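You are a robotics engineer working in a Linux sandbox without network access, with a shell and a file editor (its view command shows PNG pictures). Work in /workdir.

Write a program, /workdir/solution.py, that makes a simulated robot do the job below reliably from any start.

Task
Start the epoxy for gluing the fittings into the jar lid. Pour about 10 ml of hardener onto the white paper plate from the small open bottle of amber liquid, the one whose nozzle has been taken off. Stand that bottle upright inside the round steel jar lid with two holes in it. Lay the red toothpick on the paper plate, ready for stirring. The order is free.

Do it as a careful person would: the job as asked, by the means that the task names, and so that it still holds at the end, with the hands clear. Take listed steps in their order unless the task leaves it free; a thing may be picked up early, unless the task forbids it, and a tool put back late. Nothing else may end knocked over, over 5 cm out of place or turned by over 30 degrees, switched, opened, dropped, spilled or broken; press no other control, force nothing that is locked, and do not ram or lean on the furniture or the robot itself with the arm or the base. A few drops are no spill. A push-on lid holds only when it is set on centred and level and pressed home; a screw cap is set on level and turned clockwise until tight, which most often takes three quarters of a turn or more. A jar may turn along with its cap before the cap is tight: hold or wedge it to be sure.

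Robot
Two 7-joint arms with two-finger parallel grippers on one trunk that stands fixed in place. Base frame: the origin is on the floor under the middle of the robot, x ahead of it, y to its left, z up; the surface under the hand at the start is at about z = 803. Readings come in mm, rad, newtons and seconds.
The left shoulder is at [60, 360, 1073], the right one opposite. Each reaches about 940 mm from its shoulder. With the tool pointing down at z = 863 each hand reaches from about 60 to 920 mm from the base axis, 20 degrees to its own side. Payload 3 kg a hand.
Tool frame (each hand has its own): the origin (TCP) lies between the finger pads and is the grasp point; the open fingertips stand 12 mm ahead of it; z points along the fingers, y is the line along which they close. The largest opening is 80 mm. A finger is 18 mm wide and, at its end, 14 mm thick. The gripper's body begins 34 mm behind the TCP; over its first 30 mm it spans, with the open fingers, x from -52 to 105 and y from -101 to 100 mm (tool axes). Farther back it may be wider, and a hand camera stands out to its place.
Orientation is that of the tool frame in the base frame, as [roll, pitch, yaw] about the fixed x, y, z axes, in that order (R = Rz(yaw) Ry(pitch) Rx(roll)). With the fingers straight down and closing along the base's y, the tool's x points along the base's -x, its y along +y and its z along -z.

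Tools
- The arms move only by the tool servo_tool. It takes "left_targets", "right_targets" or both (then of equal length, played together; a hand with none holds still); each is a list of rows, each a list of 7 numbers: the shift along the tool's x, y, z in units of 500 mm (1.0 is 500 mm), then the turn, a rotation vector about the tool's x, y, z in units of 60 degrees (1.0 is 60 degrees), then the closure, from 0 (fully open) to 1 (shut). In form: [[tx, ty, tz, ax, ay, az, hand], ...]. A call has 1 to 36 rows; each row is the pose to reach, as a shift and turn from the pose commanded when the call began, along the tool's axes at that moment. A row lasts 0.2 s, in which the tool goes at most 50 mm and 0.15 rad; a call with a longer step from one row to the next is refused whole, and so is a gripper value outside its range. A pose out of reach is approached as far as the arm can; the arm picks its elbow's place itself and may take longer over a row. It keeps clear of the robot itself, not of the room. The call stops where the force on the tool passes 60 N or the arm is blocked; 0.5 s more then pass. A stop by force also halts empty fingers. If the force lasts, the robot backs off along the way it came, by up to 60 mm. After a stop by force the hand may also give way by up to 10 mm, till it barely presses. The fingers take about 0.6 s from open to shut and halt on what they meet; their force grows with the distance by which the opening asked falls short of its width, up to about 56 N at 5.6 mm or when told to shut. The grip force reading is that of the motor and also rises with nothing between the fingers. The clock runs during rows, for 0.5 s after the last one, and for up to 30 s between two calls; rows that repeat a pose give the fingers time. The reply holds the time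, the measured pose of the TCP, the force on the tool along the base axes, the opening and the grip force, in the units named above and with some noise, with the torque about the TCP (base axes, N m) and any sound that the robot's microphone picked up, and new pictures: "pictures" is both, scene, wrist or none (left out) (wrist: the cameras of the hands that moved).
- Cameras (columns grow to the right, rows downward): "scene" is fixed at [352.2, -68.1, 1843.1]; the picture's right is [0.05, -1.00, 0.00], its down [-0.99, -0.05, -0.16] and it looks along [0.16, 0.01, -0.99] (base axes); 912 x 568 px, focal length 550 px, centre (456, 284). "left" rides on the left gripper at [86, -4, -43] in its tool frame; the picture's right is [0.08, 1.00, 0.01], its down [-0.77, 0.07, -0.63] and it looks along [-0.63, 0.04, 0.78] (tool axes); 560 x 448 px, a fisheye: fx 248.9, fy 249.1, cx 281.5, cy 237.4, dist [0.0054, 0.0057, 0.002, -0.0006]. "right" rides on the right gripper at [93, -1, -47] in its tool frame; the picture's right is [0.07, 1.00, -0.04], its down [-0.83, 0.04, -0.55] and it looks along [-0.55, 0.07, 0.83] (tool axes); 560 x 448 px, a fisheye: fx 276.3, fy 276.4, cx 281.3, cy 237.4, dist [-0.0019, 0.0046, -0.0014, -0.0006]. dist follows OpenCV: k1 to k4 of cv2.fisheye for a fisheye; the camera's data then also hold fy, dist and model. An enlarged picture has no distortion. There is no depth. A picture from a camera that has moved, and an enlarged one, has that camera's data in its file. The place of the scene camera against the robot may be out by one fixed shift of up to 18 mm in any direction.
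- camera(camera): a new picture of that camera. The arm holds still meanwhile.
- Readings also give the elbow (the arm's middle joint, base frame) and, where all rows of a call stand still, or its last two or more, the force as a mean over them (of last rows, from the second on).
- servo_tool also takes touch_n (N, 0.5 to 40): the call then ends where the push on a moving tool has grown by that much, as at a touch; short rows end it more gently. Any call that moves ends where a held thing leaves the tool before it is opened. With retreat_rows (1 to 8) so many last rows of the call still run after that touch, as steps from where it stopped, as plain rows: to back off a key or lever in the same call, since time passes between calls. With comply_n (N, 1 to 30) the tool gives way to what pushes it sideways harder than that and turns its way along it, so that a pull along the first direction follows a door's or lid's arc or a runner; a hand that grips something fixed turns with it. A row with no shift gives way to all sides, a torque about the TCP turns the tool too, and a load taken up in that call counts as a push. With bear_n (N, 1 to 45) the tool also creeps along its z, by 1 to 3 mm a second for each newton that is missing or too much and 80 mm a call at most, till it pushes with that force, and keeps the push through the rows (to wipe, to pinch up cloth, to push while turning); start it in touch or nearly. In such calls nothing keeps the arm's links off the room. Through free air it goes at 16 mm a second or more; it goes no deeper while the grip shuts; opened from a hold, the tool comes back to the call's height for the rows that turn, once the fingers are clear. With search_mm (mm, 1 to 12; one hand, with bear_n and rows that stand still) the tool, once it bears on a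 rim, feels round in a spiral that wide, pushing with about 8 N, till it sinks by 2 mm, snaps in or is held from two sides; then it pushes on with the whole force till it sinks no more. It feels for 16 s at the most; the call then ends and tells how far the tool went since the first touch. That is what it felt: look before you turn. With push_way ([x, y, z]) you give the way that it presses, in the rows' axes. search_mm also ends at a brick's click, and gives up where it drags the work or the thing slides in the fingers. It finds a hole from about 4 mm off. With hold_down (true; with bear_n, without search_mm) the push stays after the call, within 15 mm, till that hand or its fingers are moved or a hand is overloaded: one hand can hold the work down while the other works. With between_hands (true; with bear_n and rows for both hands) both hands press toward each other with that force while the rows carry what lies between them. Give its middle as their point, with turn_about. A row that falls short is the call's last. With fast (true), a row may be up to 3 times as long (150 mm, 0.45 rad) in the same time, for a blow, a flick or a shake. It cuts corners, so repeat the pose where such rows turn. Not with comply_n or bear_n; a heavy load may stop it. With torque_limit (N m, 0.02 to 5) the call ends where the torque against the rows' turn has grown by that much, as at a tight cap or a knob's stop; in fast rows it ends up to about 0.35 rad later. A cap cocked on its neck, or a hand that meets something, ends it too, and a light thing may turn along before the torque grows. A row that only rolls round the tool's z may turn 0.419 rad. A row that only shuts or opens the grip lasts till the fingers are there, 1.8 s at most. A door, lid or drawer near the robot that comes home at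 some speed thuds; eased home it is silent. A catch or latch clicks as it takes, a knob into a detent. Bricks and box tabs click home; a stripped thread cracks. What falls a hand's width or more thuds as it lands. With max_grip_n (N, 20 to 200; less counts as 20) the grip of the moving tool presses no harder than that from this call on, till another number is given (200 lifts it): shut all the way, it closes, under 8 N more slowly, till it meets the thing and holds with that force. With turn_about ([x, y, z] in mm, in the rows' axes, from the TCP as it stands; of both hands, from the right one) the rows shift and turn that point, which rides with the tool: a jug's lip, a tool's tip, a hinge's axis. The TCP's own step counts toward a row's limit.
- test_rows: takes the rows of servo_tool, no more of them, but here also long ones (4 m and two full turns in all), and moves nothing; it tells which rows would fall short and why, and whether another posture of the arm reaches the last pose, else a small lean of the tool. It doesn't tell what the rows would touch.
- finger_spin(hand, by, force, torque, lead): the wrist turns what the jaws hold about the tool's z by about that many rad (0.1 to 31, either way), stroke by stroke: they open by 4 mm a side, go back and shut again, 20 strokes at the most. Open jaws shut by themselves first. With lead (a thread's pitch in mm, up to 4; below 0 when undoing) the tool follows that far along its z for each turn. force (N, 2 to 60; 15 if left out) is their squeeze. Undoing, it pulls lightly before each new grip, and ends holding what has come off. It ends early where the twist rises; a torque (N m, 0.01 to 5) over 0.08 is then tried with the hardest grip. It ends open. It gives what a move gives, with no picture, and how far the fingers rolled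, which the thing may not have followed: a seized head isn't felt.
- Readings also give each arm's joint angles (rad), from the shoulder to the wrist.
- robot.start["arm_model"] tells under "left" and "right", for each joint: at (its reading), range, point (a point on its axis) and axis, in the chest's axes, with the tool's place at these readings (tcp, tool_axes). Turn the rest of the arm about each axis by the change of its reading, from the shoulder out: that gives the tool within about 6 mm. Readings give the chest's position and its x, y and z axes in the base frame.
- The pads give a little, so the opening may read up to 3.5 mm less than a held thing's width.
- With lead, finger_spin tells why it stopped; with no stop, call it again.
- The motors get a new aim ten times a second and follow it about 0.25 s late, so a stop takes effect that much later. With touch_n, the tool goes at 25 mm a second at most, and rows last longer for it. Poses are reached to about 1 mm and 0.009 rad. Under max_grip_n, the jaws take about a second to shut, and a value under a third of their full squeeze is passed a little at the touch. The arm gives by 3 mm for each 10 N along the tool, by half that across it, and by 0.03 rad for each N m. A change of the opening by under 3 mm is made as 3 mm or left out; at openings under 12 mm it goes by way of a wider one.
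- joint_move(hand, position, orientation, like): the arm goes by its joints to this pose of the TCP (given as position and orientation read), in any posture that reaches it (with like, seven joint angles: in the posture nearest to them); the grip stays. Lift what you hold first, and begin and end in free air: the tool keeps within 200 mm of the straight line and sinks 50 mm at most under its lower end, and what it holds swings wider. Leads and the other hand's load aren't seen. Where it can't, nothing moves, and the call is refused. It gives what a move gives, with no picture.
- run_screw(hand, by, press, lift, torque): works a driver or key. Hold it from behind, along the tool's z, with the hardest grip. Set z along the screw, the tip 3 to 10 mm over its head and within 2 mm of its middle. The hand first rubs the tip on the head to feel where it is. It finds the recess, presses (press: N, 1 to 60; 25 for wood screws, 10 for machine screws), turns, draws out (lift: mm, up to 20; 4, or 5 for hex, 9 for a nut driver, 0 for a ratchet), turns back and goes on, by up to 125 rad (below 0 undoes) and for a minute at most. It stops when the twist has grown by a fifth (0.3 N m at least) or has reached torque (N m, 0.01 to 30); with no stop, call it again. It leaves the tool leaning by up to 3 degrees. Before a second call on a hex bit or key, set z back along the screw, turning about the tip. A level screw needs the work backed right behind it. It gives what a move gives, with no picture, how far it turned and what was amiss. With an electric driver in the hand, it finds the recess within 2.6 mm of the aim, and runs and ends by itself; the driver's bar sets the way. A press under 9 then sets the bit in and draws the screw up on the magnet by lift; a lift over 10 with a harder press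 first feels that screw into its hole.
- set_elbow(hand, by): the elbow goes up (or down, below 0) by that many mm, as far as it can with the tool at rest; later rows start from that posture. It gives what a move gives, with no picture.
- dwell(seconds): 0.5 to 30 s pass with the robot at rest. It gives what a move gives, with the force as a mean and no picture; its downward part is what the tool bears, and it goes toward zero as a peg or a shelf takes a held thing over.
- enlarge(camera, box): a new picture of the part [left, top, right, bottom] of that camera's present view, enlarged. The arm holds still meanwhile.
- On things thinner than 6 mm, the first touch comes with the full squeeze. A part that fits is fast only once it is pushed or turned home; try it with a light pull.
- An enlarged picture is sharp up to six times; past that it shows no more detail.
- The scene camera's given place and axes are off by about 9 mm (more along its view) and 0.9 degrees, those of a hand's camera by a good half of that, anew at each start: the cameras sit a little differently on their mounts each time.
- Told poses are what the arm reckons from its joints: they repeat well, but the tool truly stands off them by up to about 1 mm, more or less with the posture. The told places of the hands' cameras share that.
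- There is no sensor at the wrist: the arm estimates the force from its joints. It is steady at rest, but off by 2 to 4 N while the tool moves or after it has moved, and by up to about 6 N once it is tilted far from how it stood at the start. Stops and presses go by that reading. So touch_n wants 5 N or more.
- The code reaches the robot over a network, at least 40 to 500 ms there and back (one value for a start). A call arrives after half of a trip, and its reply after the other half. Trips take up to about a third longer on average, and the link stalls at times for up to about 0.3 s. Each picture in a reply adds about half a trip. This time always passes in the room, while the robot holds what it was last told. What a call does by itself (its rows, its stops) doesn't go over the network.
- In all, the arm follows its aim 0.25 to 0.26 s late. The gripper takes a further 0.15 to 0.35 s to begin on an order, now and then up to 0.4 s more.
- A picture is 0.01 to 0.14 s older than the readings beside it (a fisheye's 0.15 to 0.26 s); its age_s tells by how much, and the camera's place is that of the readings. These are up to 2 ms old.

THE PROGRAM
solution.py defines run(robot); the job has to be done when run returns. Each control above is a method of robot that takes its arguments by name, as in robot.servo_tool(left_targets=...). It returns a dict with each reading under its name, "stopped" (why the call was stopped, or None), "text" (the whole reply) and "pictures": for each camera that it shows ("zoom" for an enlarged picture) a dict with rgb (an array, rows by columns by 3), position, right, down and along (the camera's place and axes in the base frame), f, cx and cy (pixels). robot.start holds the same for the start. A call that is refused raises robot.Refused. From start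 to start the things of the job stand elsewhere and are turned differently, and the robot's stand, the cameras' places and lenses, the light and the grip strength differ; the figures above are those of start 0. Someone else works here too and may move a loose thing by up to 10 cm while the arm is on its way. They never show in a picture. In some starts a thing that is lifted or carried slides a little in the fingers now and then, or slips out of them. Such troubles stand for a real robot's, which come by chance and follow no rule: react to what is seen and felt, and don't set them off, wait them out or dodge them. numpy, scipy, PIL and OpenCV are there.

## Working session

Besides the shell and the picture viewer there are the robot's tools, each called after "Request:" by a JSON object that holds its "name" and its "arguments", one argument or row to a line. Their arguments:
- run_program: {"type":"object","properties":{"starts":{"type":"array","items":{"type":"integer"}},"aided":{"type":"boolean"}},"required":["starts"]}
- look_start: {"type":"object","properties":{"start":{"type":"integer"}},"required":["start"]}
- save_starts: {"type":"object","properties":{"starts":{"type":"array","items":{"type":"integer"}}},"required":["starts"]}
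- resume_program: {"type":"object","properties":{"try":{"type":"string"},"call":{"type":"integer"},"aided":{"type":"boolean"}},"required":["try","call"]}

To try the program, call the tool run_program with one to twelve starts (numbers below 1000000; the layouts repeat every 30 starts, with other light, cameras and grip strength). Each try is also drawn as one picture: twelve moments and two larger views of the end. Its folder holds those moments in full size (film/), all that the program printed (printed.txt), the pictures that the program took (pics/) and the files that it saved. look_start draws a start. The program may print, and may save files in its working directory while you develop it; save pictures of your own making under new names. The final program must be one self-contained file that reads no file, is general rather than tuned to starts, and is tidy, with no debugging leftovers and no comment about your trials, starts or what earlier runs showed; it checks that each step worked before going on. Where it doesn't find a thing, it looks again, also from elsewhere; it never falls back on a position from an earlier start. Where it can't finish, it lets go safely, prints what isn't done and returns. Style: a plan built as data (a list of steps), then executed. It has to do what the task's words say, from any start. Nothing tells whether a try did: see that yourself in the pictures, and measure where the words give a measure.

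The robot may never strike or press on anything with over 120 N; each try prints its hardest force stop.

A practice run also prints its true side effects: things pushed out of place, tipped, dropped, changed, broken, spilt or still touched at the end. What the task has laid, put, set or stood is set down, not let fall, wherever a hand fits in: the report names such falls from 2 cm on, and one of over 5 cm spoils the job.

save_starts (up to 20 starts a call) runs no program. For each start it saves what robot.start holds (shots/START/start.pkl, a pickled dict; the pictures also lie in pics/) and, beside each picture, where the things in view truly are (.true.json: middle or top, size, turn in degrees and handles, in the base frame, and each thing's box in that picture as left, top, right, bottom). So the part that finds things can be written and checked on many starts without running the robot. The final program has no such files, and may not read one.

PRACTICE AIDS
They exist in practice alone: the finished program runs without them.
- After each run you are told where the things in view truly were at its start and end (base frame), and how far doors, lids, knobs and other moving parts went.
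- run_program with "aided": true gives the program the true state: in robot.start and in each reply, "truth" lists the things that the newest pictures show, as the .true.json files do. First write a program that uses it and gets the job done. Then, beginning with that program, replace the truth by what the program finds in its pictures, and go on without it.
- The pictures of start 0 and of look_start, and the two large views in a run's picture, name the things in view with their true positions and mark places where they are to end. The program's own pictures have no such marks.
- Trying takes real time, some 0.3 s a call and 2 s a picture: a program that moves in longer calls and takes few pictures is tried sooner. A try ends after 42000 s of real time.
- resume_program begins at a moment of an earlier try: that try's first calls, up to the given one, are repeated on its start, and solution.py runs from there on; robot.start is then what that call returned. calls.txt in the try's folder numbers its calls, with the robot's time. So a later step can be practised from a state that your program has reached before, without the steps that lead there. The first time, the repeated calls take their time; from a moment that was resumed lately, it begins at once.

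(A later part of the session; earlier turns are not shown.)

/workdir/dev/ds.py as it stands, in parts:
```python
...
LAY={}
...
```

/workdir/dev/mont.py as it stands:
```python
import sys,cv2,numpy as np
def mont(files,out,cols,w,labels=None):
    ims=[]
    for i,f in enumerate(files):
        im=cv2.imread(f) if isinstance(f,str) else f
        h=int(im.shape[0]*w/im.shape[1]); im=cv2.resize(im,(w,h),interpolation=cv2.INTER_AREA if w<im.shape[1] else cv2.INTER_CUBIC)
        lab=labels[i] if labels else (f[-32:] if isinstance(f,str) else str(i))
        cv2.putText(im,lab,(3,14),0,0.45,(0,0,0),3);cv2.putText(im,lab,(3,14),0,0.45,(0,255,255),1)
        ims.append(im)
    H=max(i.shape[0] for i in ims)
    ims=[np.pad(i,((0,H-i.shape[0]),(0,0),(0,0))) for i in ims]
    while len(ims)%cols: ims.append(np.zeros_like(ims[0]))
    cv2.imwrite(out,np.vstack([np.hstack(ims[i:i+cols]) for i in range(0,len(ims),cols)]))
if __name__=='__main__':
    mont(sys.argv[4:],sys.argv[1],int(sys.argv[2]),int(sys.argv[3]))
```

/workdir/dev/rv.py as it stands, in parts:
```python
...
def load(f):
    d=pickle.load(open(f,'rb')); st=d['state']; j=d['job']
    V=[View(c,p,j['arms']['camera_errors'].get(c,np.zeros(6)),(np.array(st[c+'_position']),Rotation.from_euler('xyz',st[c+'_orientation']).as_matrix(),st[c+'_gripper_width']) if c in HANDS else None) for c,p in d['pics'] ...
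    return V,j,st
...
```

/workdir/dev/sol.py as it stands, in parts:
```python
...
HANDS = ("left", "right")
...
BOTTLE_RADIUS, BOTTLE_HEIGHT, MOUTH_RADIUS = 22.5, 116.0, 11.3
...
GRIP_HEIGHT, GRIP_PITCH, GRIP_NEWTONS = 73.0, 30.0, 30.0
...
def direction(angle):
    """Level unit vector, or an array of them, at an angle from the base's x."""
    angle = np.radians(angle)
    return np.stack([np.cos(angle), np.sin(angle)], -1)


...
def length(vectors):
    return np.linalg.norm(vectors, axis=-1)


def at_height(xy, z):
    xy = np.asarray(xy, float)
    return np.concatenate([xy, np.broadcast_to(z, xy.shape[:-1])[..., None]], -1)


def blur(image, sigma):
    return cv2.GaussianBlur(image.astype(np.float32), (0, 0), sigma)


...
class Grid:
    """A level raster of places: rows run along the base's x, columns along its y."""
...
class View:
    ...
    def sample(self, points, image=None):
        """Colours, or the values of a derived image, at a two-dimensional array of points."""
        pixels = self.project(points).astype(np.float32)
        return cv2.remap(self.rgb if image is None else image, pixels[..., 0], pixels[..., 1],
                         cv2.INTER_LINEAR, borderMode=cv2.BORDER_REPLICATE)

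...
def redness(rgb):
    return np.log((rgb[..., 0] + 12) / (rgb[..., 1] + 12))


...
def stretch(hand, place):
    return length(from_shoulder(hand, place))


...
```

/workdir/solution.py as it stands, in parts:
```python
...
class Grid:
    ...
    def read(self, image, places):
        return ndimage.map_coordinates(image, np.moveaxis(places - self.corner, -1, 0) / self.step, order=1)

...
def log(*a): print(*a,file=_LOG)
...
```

View /tmp/m1.png

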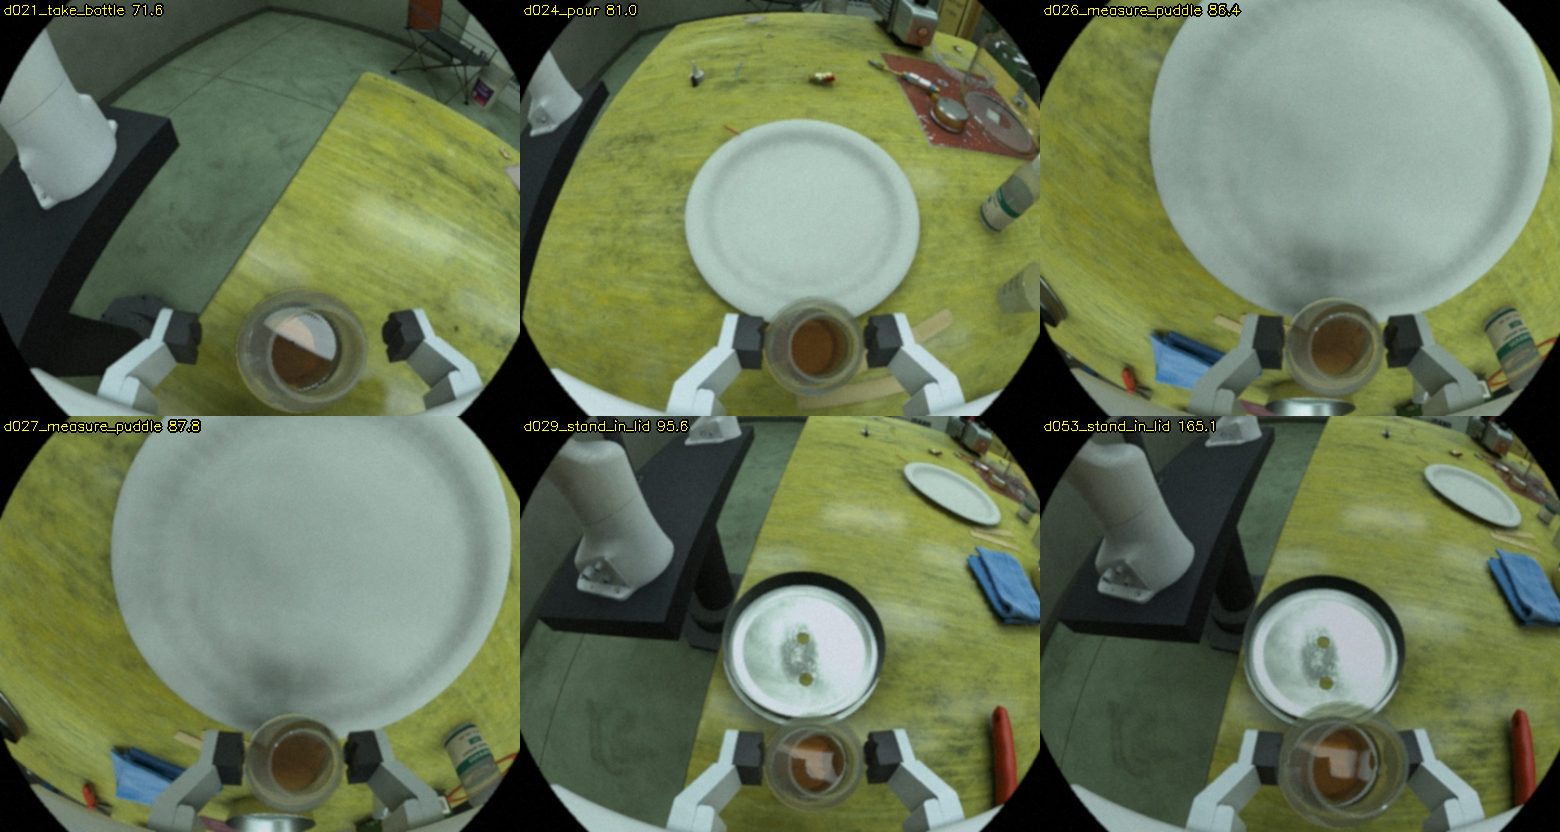

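```bash
cd /workdir && python3 - <<'E'
import glob,re
for r in range(12,24):
    out=[]
    for f in sorted(glob.glob('runs/%03d_*/log.txt'%r)):
        t=open(f).read()
        v=[round(float(x)) for x in re.findall(r'^touch (-?[\d.]+)',t,re.M)]
        out.append('%s:%s%s'%(f.split('start')[1].split('/')[0],','.join(map(str,v)),'L'*len(re.findall(r'^(take_bottle|pour|stand_in_lid) FAILED.*(left the fingers|slid|held thing)',t,re.M))))
    print(r,' '.join(out))
E
grep -n "CARRY_HEIGHT), step" runs/02[0-2]_*/solution.py | awk -F: '{print $3}' | sort | uniq -c
```

```text
12 23: 25: 29:
13 
14 0: 3:
15 0:
16 1: 12: 15: 4:
17 13: 18: 2: 21: 22: 23: 24: 26: 27: 38: 6: 9:
18 100: 101:L 102: 103:
19 100: 102: 103:
20 100: 102: 103:
21 101:2 104:3 105:3 106:2 107:2 108:2 109:8 110:2 111:5 112:2
22 113:2 114:3L 115:2 116:3 117:2 118:53,2L 119:3 120:2 121:3 122:3 123:2 126:
23 0:2 11: 12:0,1 19:3 21:0 24:2 25:1,2 3:0,2 6:26,24,2L 9:0,3,-2LL
     13             self.arms.move(hand, grasp.shifted(up=CARRY_HEIGHT), step=12)
     12         self.arms.move(hand, grasp.shifted(up=CARRY_HEIGHT), step=12)
     13         self.check_pinch(self.arms.look_from(hand, pinch.shifted(up=CARRY_HEIGHT), step=12)[0])
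```

```bash
cd /workdir && for d in 018_start101 022_start114 022_start118; do echo == $d; grep -B3 -A1 -m1 -E 'FAILED' runs/$d/log.txt | sed 's/q\[[^]]*\]//' | cut -c1-170; done; grep -l "left the tool" runs/*/log.txt | wc -l; for f in $(grep -l "left the tool" runs/*/log.txt); do echo $f $(grep -B1 "left the tool" $f | grep -oE ' w[0-9.]+ g[0-9.]+|in row [0-9]+ \((left|right) hand\): the held|[lr]x[0-9]+' | tr '\n' ' ' | cut -c1-200); done
```

```text
== 018_start101
mouth 0.25505677
   #8 servo_tool t=31.4 (43) lx3 [448.2, 3.4, 865.1] F[-0.5, -3.4, 1.6] w42.6 g25.0  
   #9 servo_tool t=33.2 (51) lx5 [447.6, 3.7, 924.4] F[0.6, -2.6, 0.9] w38.9 g0.1  stopped in row 5 (left hand): the held thing left the tool; the commanded pose is now t
take_bottle FAILED Failed('the move was stopped: stopped in row 5 (left hand): the held thing left the tool; the commanded pose is now the measured one')
== 022_start114
mouth 0.24045208
   #8 servo_tool t=31.3 (43) lx3 [619.1, 367.2, 879.0] F[2.6, 4.7, 3.2] w43.4 g25.5  
   #9 servo_tool t=33.0 (50) lx5 [620.3, 367.8, 936.2] F[2.1, 2.3, 2.4] w31.9 g0.0  stopped in row 5 (left hand): the held thing left the tool; the commanded pose is now 
take_bottle FAILED Failed('the bottle left the fingers')
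let_go
== 022_start118
mouth 0.25539708
   #8 servo_tool t=30.6 (43) rx3 [459.3, 239.1, 870.3] F[-1.7, -2.6, 2.8] w43.5 g28.8  
   #9 servo_tool t=32.0 (52) rx5 [459.8, 240.2, 923.8] F[-1.3, -3.0, -0.1] w21.5 g29.3  stopped in row 5 (right hand): the held thing left the tool; the commanded pose is
take_bottle FAILED Failed('the move was stopped: stopped in row 5 (right hand): the held thing left the tool; the commanded pose is now the measured one')
let_go
8
runs/018_start101/log.txt lx3 w42.6 g25.0 lx5 w38.9 g0.1 in row 5 (left hand): the held in row 5 (left hand): the held
runs/021_start105/log.txt rx23 w0.0 g8.2 in row 14 (right hand): the held in row 14 (right hand): the held
runs/021_start111/log.txt rx8 w0.0 g20.6 in row 8 (right hand): the held in row 8 (right hand): the held in row 8 (right hand): the held
runs/022_start114/log.txt lx3 w43.4 g25.5 lx5 w31.9 g0.0 in row 5 (left hand): the held
runs/022_start118/log.txt rx3 w43.5 g28.8 rx5 w21.5 g29.3 in row 5 (right hand): the held in row 5 (right hand): the held lx2 w0.0 g22.5 in row 2 (left hand): the held
runs/022_start123/log.txt lx29 w0.0 g22.8 in row 22 (left hand): the held
runs/023_start19/log.txt rx11 w0.0 g20.3 in row 11 (right hand): the held
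runs/023_start9/log.txt lx3 w43.5 g28.7 lx10 w2.7 g0.0 in row 10 (left hand): the held lx3 w43.1 g28.9 lx10 w22.0 g2.2 in row 9 (left hand): the held
```

```bash
cd /workdir && cat dev/rv.py; cat dev/sub.py; cat dev/x_dry.py; cat dev/build.sh; cat dev/sum.py
```

```text
import sys,pickle,glob,os; sys.path.insert(0,'dev')
import sol; from sol import *
from mont import mont
np.set_printoptions(precision=1,suppress=True,linewidth=200)
sol.log=print
def load(f):
    d=pickle.load(open(f,'rb')); st=d['state']; j=d['job']
    V=[View(c,p,j['arms']['camera_errors'].get(c,np.zeros(6)),(np.array(st[c+'_position']),Rotation.from_euler('xyz',st[c+'_orientation']).as_matrix(),st[c+'_gripper_width']) if c in HANDS else None) for c,p in d['pics'].items()]
    return V,j,st
def files(run,pat=''): return sorted(glob.glob(f'runs/{run}/d*{pat}*.pkl'))
def top(v,g,z):
    rgb,seen=v.from_above(g,z); return (rgb*(0.5+0.5*seen[...,None]))[::-1,::-1,::-1].astype(np.uint8).copy()
def sub(p,*pairs):
    s=open(p).read()
    for a,b in pairs:
        if isinstance(a,tuple): a=s[s.index(a[0]):s.index(a[1])] if a[1] else s[s.index(a[0]):]
        assert s.count(a)==1,(p,a[:60],s.count(a))
        s=s.replace(a,b)
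    open(p,'w').write(s)

# ======== dev: no liquid poured
def trickle(job,hand,pouring): job.fake=True
_mp=Job.measure_puddle
def measure_puddle(job,hand,poses):
    r=_mp(job,hand,poses)
    if getattr(job,'fake',0): job.poured_ml=10
    return r
Job.trickle=trickle; Job.measure_puddle=measure_puddle
#!/bin/bash
cd /workdir; cat src/*.py > dev/sol.py
import sys,glob,re
for d in sorted(glob.glob('runs/'+sys.argv[1]+'_*'),key=lambda d:int(d.split('start')[1])):
    try: L=open(d+'/log.txt').read().split('\n')
    except Exception: continue
    o=[]
    for l in L:
        w=l.split()
        if not w: continue
        if w[0] in('mouth','held','touch'): o.append('%s %.2f'%(w[0],float(w[1])))
        elif w[:2]==['=','measure_puddle']: o.append('ml '+w[-1]+('' if w[2]=='True' else ' MOVED'))
        elif 'FAILED' in l: o.append(l[:130])
        elif w[0]=='moved': o.append(l)
        elif w[0]=='survey': o.append('S')
    print(d[5:],*o,sep=' | ')
```

```bash
cd /workdir && cat > dev/t_sag.py <<'E'
from rv import *
import re
def bottle_sag(view):
    """How far the upright bottle has slid down in the fingers, by the size of the amber disc in its mouth."""
    tcp, axes, _ = view.hand
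    sags = np.arange(-10.0, 50)
    middles = Grid(tcp, 9, 1.0).places.reshape(-1, 1, 2)
    spokes = direction(np.arange(0, 360, 10))
    red = blur(redness(view.rgb), 1.5)
    def ring(radius, sag):
        return view.sample(at_height(middles + radius * spokes, tcp[2] + BOTTLE_HEIGHT - GRIP_HEIGHT - sag), red)
    edge = [np.clip(ring(7.8, sag) - ring(9.0, sag),-1,0.15).mean(1).max() for sag in sags]
    return sags[np.argmax(edge)], max(edge)
ims=[];lab=[]
for d in sorted(glob.glob('runs/02[1-3]_*')):
    L=open(d+'/log.txt').read()
    o=[]
    for f in sorted(glob.glob(d+'/d*.pkl')):
        if not re.search('take_bottle|_pour|stand_in',f): continue
        V,j,st=load(f); v=V[0]
        if 'take' in f and length(v.hand[0][:2]-j['places']['bottle'])>8: continue
        n=int(os.path.basename(f)[1:4]); m=re.search(r'^touch (\S+)',L[L.index('#%d '%n):],re.M)
        s,e=bottle_sag(v)
        o.append('%s %d(%.2f)'%(os.path.basename(f)[5],s,e)+(' =%.0f'%float(m[1]) if m and 'stand' in f else ''))
    print(d[5:],*o,sep=' | ')
E
bash dev/build.sh; time python3 dev/t_sag.py
```

```text
021_start101 | t 0(0.11) | p 1(0.12) | s 4(0.11) =2
021_start104 | t 8(0.12) | p 9(0.13) | s 11(0.11) =3
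021_start105 | t 7(0.11) | p 5(0.11) | s 9(0.10) =3
021_start106 | t 6(0.12) | p 6(0.13) | s 9(0.11) =2
021_start107 | t 1(0.13) | p 1(0.14) | s 5(0.12) =2
021_start108 | t 1(0.15) | p 2(0.15) | s 4(0.11) =2
021_start109 | t 5(0.13) | p 6(0.13) | s 10(0.12) =8
021_start110 | t -4(0.15) | p -2(0.15) | s 3(0.14) =2
021_start111 | t 7(0.12) | p 4(0.14) | s 8(0.13) =5
021_start112 | t 0(0.14) | p -1(0.15) | s 1(0.15) =2
022_start113 | t 13(0.12) | p 12(0.10) | s 11(0.11) =2
022_start114 | t 11(0.09) | t 5(0.10) | p 6(0.11) | s 6(0.11) =3
022_start115 | t 2(0.14) | p 1(0.14) | s -1(0.13) =2
022_start116 | t 4(0.13) | p 4(0.14) | s 5(0.13) =3
022_start117 | t 0(0.14) | p 0(0.14) | s 0(0.15) =2
022_start118 | t 1(0.13) | t 1(0.13) | p 1(0.14) | s 1(0.13) =2
022_start119 | t 14(0.09) | p 0(0.08) | s 18(0.09) =3
022_start120 | t -1(0.14) | p -1(0.14) | s -1(0.15) =2
022_start121 | t 6(0.10) | p 4(0.13) | s 6(0.10) =3
022_start122 | t 7(0.12) | p 7(0.12) | s 7(0.13) =3
022_start123 | t 7(0.12) | p 8(0.12) | s 8(0.12) =2
022_start126
023_start0 | t -3(0.14) | p -3(0.15) | s -3(0.15) =2
023_start11
023_start12 | t 3(0.11) | p 4(0.12) | p 3(0.11) | s 3(0.11) =0 | s 2(0.12) =0 | t 3(0.08) | s 5(0.11) =1
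023_start19 | t 1(0.11) | p -1(0.15) | p 0(0.15) | s 2(0.13) =3 | s 0(0.13) =3
023_start21 | t 1(0.15) | p 4(0.13)
023_start24 | t 16(0.08) | p 23(0.08) | s 10(0.09) =2
023_start25 | t 4(0.13) | p 7(0.13) | p 6(0.14) | s 5(0.13) =1 | s 6(0.13) =1 | t 3(0.11) | s 9(0.12) =2
023_start3 | t 6(0.10) | p 13(0.11) | t 6(0.10) | s 7(0.10) =2
023_start6 | t 16(0.08) | p 24(0.13) | s 24(0.13) =26 | t 7(0.10) | s 10(0.10) =2
023_start9 | t 6(0.09) | t 8(0.14) | t 5(0.09) | t -1(0.15) | p -1(0.15) | s 0(0.10) =3 | t 0(0.11)
real	0m13.212s
user	0m12.863s
sys	0m0.127s
```

```bash
cd /workdir && cat > dev/t_sag2.py <<'E'
from rv import *
import re
ims=[];lab=[]
for d in ['021_start104','021_start109','022_start113','022_start119','023_start24','023_start6','023_start3','021_start110']:
    k=0
    for f in sorted(glob.glob('runs/'+d+'/d*.pkl')):
        if not re.search('take_bottle|_pour|stand_in',f): continue
        V,j,st=load(f); v=V[0]
        if 'take' in f and length(v.hand[0][:2]-j['places']['bottle'])>8: continue
        k+=1
        if k>3: break
        ims.append(v.rgb[248:448,160:420,::-1].astype(np.uint8).copy()); lab.append(d[9:]+' '+os.path.basename(f)[5:9]+' '+v.camera)
mont(ims,'/tmp/m1.png',6,260,lab)
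E
python3 dev/t_sag2.py
```

```text
(no output)
```

View /tmp/m1.png

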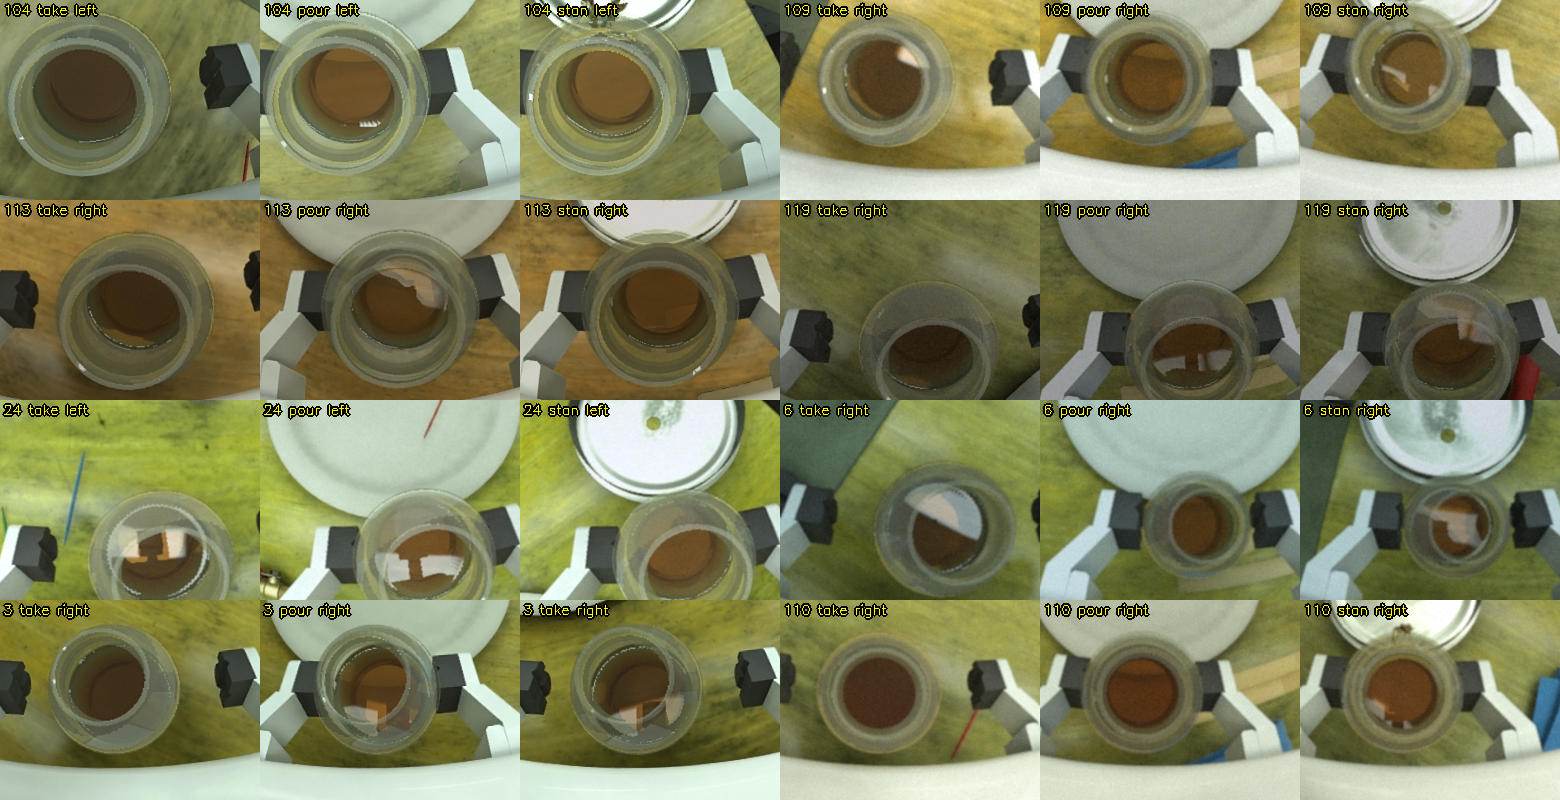

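```bash
cd /workdir && cat > dev/t_sag.py <<'E'
from rv import *
import re
def bottle_sag(view):
    """How far the upright bottle has slid down in the fingers, by the size of the pale rim of its mouth."""
    tcp, sags = view.hand[0], np.arange(-8.0, 44, 1.5)
    middles, spokes = Grid(tcp, 7, 0.4).places.reshape(-1, 1, 2), direction(np.arange(0, 360, 10))
    pale = blur(np.log(view.rgb[..., 2] + 15), 0.8)

    def rim(sag):
        inner, top, outer = (view.sample(at_height(middles + radius * spokes, tcp[2] + BOTTLE_HEIGHT - GRIP_HEIGHT - sag), pale)
                             for radius in MOUTH_RADIUS + np.array([-1.0, 0.4, 1.8]))
        return np.clip(np.minimum(top - inner, top - outer), -0.05, 0.08).mean(1).max()

    e=[rim(s) for s in sags]; k=np.argmax(e)
    return sags[k], e[k], max(x for x,s in zip(e,sags) if abs(s-sags[k])>7)
for d in sorted(glob.glob('runs/02[1-3]_*')):
    L=open(d+'/log.txt').read()
    o=[]
    for f in sorted(glob.glob(d+'/d*.pkl')):
        if not re.search('take_bottle|_pour|stand_in',f): continue
        V,j,st=load(f); v=V[0]
        if 'take' in f and length(v.hand[0][:2]-j['places']['bottle'])>8: continue
        n=int(os.path.basename(f)[1:4]); m=re.search(r'^touch (\S+)',L[L.index('#%d '%n):],re.M)
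        s,e,e2=bottle_sag(v)
        o.append('%s %d(%.0f/%.0f)'%(os.path.basename(f)[5],s,e*1000,e2*1000)+(' =%.0f'%float(m[1]) if m and 'stand' in f else ''))
    print(d[9:],*o,sep=' | ')
E
time python3 dev/t_sag.py
```

```text
start101 | t 4(80/46) | p 5(66/38) | s 5(65/24) =2
start104 | t 4(80/38) | p 5(56/36) | s 4(80/26) =3
start105 | t 4(80/35) | p 7(60/32) | s 5(80/34) =3
start106 | t 2(80/27) | p 2(50/27) | s 2(75/21) =2
start107 | t 2(80/24) | p 4(76/18) | s 4(80/33) =2
start108 | t 4(80/5) | p 5(66/11) | s 4(71/11) =2
start109 | t 5(77/38) | p 5(65/25) | s 8(59/35) =8
start110 | t 4(78/24) | p 5(64/11) | s 4(60/13) =2
start111 | t 5(73/20) | p 8(66/10) | s 10(65/11) =5
start112 | t 4(80/15) | p 4(80/21) | s 5(72/21) =2
start113 | t 4(80/24) | p 5(56/25) | s 5(80/27) =2
start114 | t 4(65/34) | t 5(69/36) | p 7(60/36) | s 7(66/30) =3
start115 | t 4(80/33) | p 7(77/12) | s 5(78/21) =2
start116 | t 4(80/11) | p 7(64/16) | s 7(75/21) =3
start117 | t 2(80/34) | p 4(72/20) | s 5(55/21) =2
start118 | t 5(80/43) | t 5(79/43) | p 5(55/23) | s 5(68/39) =2
start119 | t 5(52/19) | p 7(46/34) | s 5(46/20) =3
start120 | t 5(80/45) | p 5(76/20) | s 4(79/21) =2
start121 | t 5(76/31) | p 7(71/29) | s 7(73/28) =3
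start122 | t 5(80/27) | p 7(74/20) | s 5(80/41) =3
start123 | t 4(80/28) | p 5(76/20) | s 5(52/17) =2
start126
start0 | t 5(79/40) | p 7(77/27) | s 7(76/31) =2
start11
start12 | t 2(73/26) | p 5(66/37) | p 4(80/28) | s 2(68/26) =0 | s 2(66/24) =0 | t 4(77/36) | s 2(80/26) =1
start19 | t 2(80/12) | p 5(68/29) | p 4(61/26) | s 5(70/24) =3 | s 4(55/19) =3
start21 | t 4(80/37) | p 7(77/29)
start24 | t 14(47/27) | p 5(33/21) | s 5(52/24) =2
start25 | t 5(79/35) | p 0(73/64) | p 7(67/33) | s 7(66/35) =1 | s 7(64/50) =1 | t 5(73/31) | s 7(69/44) =2
start3 | t 4(80/38) | p 1(44/33) | t 5(65/31) | s 7(40/27) =2
start6 | t 5(62/30) | p 31(70/22) | s 31(65/32) =26 | t 4(70/28) | s 5(65/40) =2
start9 | t 4(68/37) | t 4(76/32) | t 2(69/39) | t 2(80/12) | p 4(68/40) | s 4(60/15) =3 | t 1(61/26)
real	0m40.176s
user	0m39.847s
sys	0m0.337s
```

```bash
cd /workdir && grep -B1 -m1 'fell short' runs/023_start9/log.txt | cut -c1-420; grep -B1 -m1 'fell short' runs/023_start11/log.txt | cut -c1-420; grep -E '#(19|20|21|23|24|25) ' runs/023_start9/log.txt | cut -c1-330;  python3 - <<'E'
import pickle
s=pickle.load(open('shots/1/start.pkl','rb')) if __import__('os').path.exists('shots/1/start.pkl') else None
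if s: 
    m=s['arm_model']['left']; print([j['range'] for j in m['joints']] if 'joints' in m else m.keys())
E
```

```text
   #41 servo_tool t=127.3 (162) lx11 [666.0, 25.7, 1030.7] F[-0.2, -2.7, 0.4] w80.0 g0.0 q[0.199, 1.051, 0.504, 0.607, 0.026, 1.963, 0.876] rx11 [689.6, -309.0, 1029.3] F[-0.7, 1.2, 1.3] w79.6 g0.0 q[-0.15, 0.787, 0.293, 1.005, 0.014, 1.951, 0.389]  | left hand out of reach, approached as far as the arm can row 9 (row 9: the arm is stretched; short by 7.0 mm and 0.052 rad)
survey FAILED Failed('the left hand fell short of its aim')
   #6 servo_tool t=25.0 (44) lx11 [667.1, 26.0, 1030.4] F[0.9, -1.0, 0.5] w80.0 g0.0 q[0.278, 1.051, 0.286, 0.557, 0.194, 1.991, 0.836] rx11 [689.8, -309.9, 1030.0] F[0.8, -2.6, -0.4] w80.0 g0.0 q[-0.012, 0.766, 0.054, 1.007, 0.141, 1.955, 0.312]  | left hand out of reach, approached as far as the arm can row 9 (row 9: the arm is stretched; short by 7.0 mm and 0.052 rad)
survey FAILED Failed('the left hand fell short of its aim')
   #19 servo_tool t=66.2 (81) lx11 [589.1, 149.3, 1059.0] F[-1.8, -1.2, 1.3] w80.0 g0.0 q[0.045, 0.087, 0.161, 2.059, 0.738, 1.11, 1.223] rx11 [570.4, -470.2, 1060.2] F[-0.9, -0.5, 0.8] w7.8 g0.2 q[-0.325, 0.143, -0.089, 1.932, 0.55, 1.492, 0.815] 
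   #20 servo_tool t=69.0 (84) lx11 [666.6, 24.6, 1030.6] F[-0.5, -1.0, 1.3] w80.0 g0.1 q[0.305, 1.11, 0.262, 0.442, 0.204, 2.046, 0.827] rx11 [690.3, -309.0, 1030.4] F[-1.5, 1.7, 0.3] w7.8 g0.1 q[-0.054, 0.773, 0.127, 1.0, 0.105, 1.957, 0.333]  | left hand out of reach, approached as far as the arm can row 9 (row 9: the arm is s
   #21 servo_tool t=73.1 (87) lx15 [549.2, 330.4, 1021.2] F[-1.7, -0.6, -0.5] w80.0 g0.1 q[-0.447, 0.031, 0.161, 2.347, 1.182, 1.326, 0.789] rx15 [549.3, -610.3, 1019.4] F[0.4, 0.3, 2.8] w7.8 g0.0 q[-0.682, 0.435, -0.113, 1.766, 0.892, 1.765, 0.712] 
   #23 servo_tool t=79.6 (96) lx13 [510.7, 370.5, 1059.7] F[-1.7, -1.0, -0.1] w80.0 g0.1 q[-0.436, -0.12, 0.171, 2.264, 0.627, 1.37, 0.876] rx13 [491.3, -250.0, 1061.2] F[-1.4, -1.7, 1.1] w7.8 g0.0 q[-0.232, -0.234, 0.229, 2.395, 0.754, 1.234, 1.035] 
   #24 servo_tool t=82.5 (99) lx11 [589.9, 239.4, 1030.1] F[-0.1, -2.6, 1.6] w80.0 g0.1 q[-0.173, 0.401, 0.365, 1.634, 0.12, 1.682, 0.447] rx11 [609.6, -89.7, 1030.5] F[-1.1, 2.0, 0.0] w7.8 g0.0 q[0.054, 0.6, 0.393, 1.354, 0.162, 1.705, 0.677] 
   #25 servo_tool t=86.3 (102) lx15 [470.1, 550.5, 1020.2] F[-1.4, -2.1, -1.0] w80.0 g0.0 q[-0.714, 0.168, -0.084, 2.147, 0.841, 1.681, 0.642] rx15 [470.2, -390.3, 1019.2] F[-1.5, -0.5, 1.5] w7.8 g0.1 q[-0.504, -0.094, 0.007, 2.496, 1.045, 1.456, 0.7] 
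dict_keys(['at', 'range', 'point', 'axis', 'slides', 'tcp', 'tool_axes'])
```

```bash
cd /workdir && cat dev/ds.py | head -30; cd dev && python3 - <<'E'
import os; os.chdir('..')
import sys; sys.path.insert(0,'dev')
from ds import *
for k in sorted(LAY):
    P=LAY[k]; print(k,*[n[0]+str(np.round(P[n][:2]).astype(int))+'%d'%min(stretch(h,P[n]) for h in HANDS) for n in ('plate','lid','bottle','toothpick')])
E
```

```text
import sys; sys.path.insert(0,'dev')
from rv import *
_F=pickle.load(open('dev/found.pkl','rb'))
LAY={}
for (s,k),v in _F.items(): LAY.setdefault(s%30,{})[k]=v
def surveys(pat):
    """yield name, index, views, bench, layout places"""
    for d in sorted(glob.glob('runs/'+pat)):
        r=os.path.basename(d); fs=files(r); s=int(r.split('start')[1])
        if not fs: continue
        j=pickle.load(open(fs[-1],'rb')).get('job')
        if not j or j['bench'] is None: continue
        sv=[f for f in fs if 'survey' in f]
        for n in range(len(sv)//4):
            V=[]
            for f in sv[4*n:4*n+4]:
                V+=load(f)[0]
            for v in V: v.correct(j['arms']['camera_errors'][v.camera])
            yield r,n,len(sv)//4,V,j['bench'],LAY[s%30]
def closeups(pat,step):
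    for d in sorted(glob.glob('runs/'+pat)):
        r=os.path.basename(d); s=int(r.split('start')[1])
        for f in files(r,step):
            V,j,st=load(f); yield f[5:-4],V,j,LAY[s%30]Traceback (most recent call last):
  File "<stdin>", line 5, in <module>
KeyError: 'plate'
```

```bash
cd /workdir && python3 - <<'E'
import sys; sys.path.insert(0,'dev')
from ds import *
for k in sorted(LAY):
    P=LAY[k]; print(k,*[str(n)[:4]+str(np.round(P[n][:2]).astype(int))+'%d'%min(stretch(h,P[n]) for h in HANDS) for n in P if P[n] is not None and np.size(P[n])>1])
E
```

```text
0 p[772 -16]790 l[ 430 -242]388 b[530 290]474 t[559  40]592
1 p[792 -21]806 l[ 461 -373]400 b[452 290]398 t[832 330]772
2 p[731 -13]755 l[ 475 -140]469 b[368 204]344 t[489 200]457
3 p[ 564 -271]511 l[720 160]689 b[484  82]507 t[491 319]432
4 p[745  63]747 l[ 534 -291]478 b[534  94]543 t[710 241]661
5 p[776 -87]766 l[ 431 -384]371 b[558  34]594 t[607 -43]632
6 p[ 717 -121]698 l[ 366 -548]358 b[441 277]389 t[598  90]601
7 p[685 133]664 l[ 452 -227]413 b[459 142]454 t[436  90]463
8 p[ 601 -297]544 l[792  79]783 b[567 176]539 t[477 130]475
9 p[744 -68]743 l[ 525 -503]486 b[544 374]484 t[521  70]544
10 p[721   3]750 l[ 525 -380]465 b[430 137]431 t[569  17]613
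11 p[721  23]741 l[ 464 -233]423 b[447   3]526 t[634 192]598
12 p[495 -73]521 l[731  90]723 b[427 434]374 t[572 191]538
13 p[663  29]687 l[ 481 -390]421 b[461  31]518 t[519 205]484
14 p[643  72]649 l[ 431 -287]378 b[421  98]445 t[435 219]400
15 p[ 481 -444]429 l[743   0]772 b[420 153]415 t[548   7]602
16 p[ 482 -411]425 l[694  17]720 b[431 141]430 t[471  37]522
17 p[717  21]739 l[ 435 -225]398 b[404  48]464 t[425 165]414
18 p[742 -55]747 l[ 523 -357]463 b[419  32]485 t[641 334]581
19 p[740 -76]736 l[ 504 -377]444 b[416 342]356 t[457 -30]516
20 p[767 -54]769 l[ 528 -255]479 b[548 138]536 t[616 136]599
21 p[682 -86]679 l[ 379 -425]325 b[452 216]418 t[474 -56]513
22 p[581  14]625 l[ 477 -304]421 b[485 357]425 t[611 180]579
23 p[ 429 -451]379 l[680 -42]697 b[540 180]512 t[643 111]633
24 p[697  18]723 l[ 432 -128]438 b[620 366]559 t[448 164]434
25 p[735 -81]730 l[ 532 -328]473 b[472 -22]532 t[623 140]604
26 p[725 -59]730 l[ 420 -304]364 b[406 155]402 t[527 -38]567
27 p[ 504 -112]508 l[742 118]723 b[389 442]338 t[677 302]619
28 p[755 -23]772 l[ 481 -287]427 b[459 241]416 t[653 249]603
29 p[708 -46]719 l[ 478 -422]422 b[526  28]572 t[717 150]690
```

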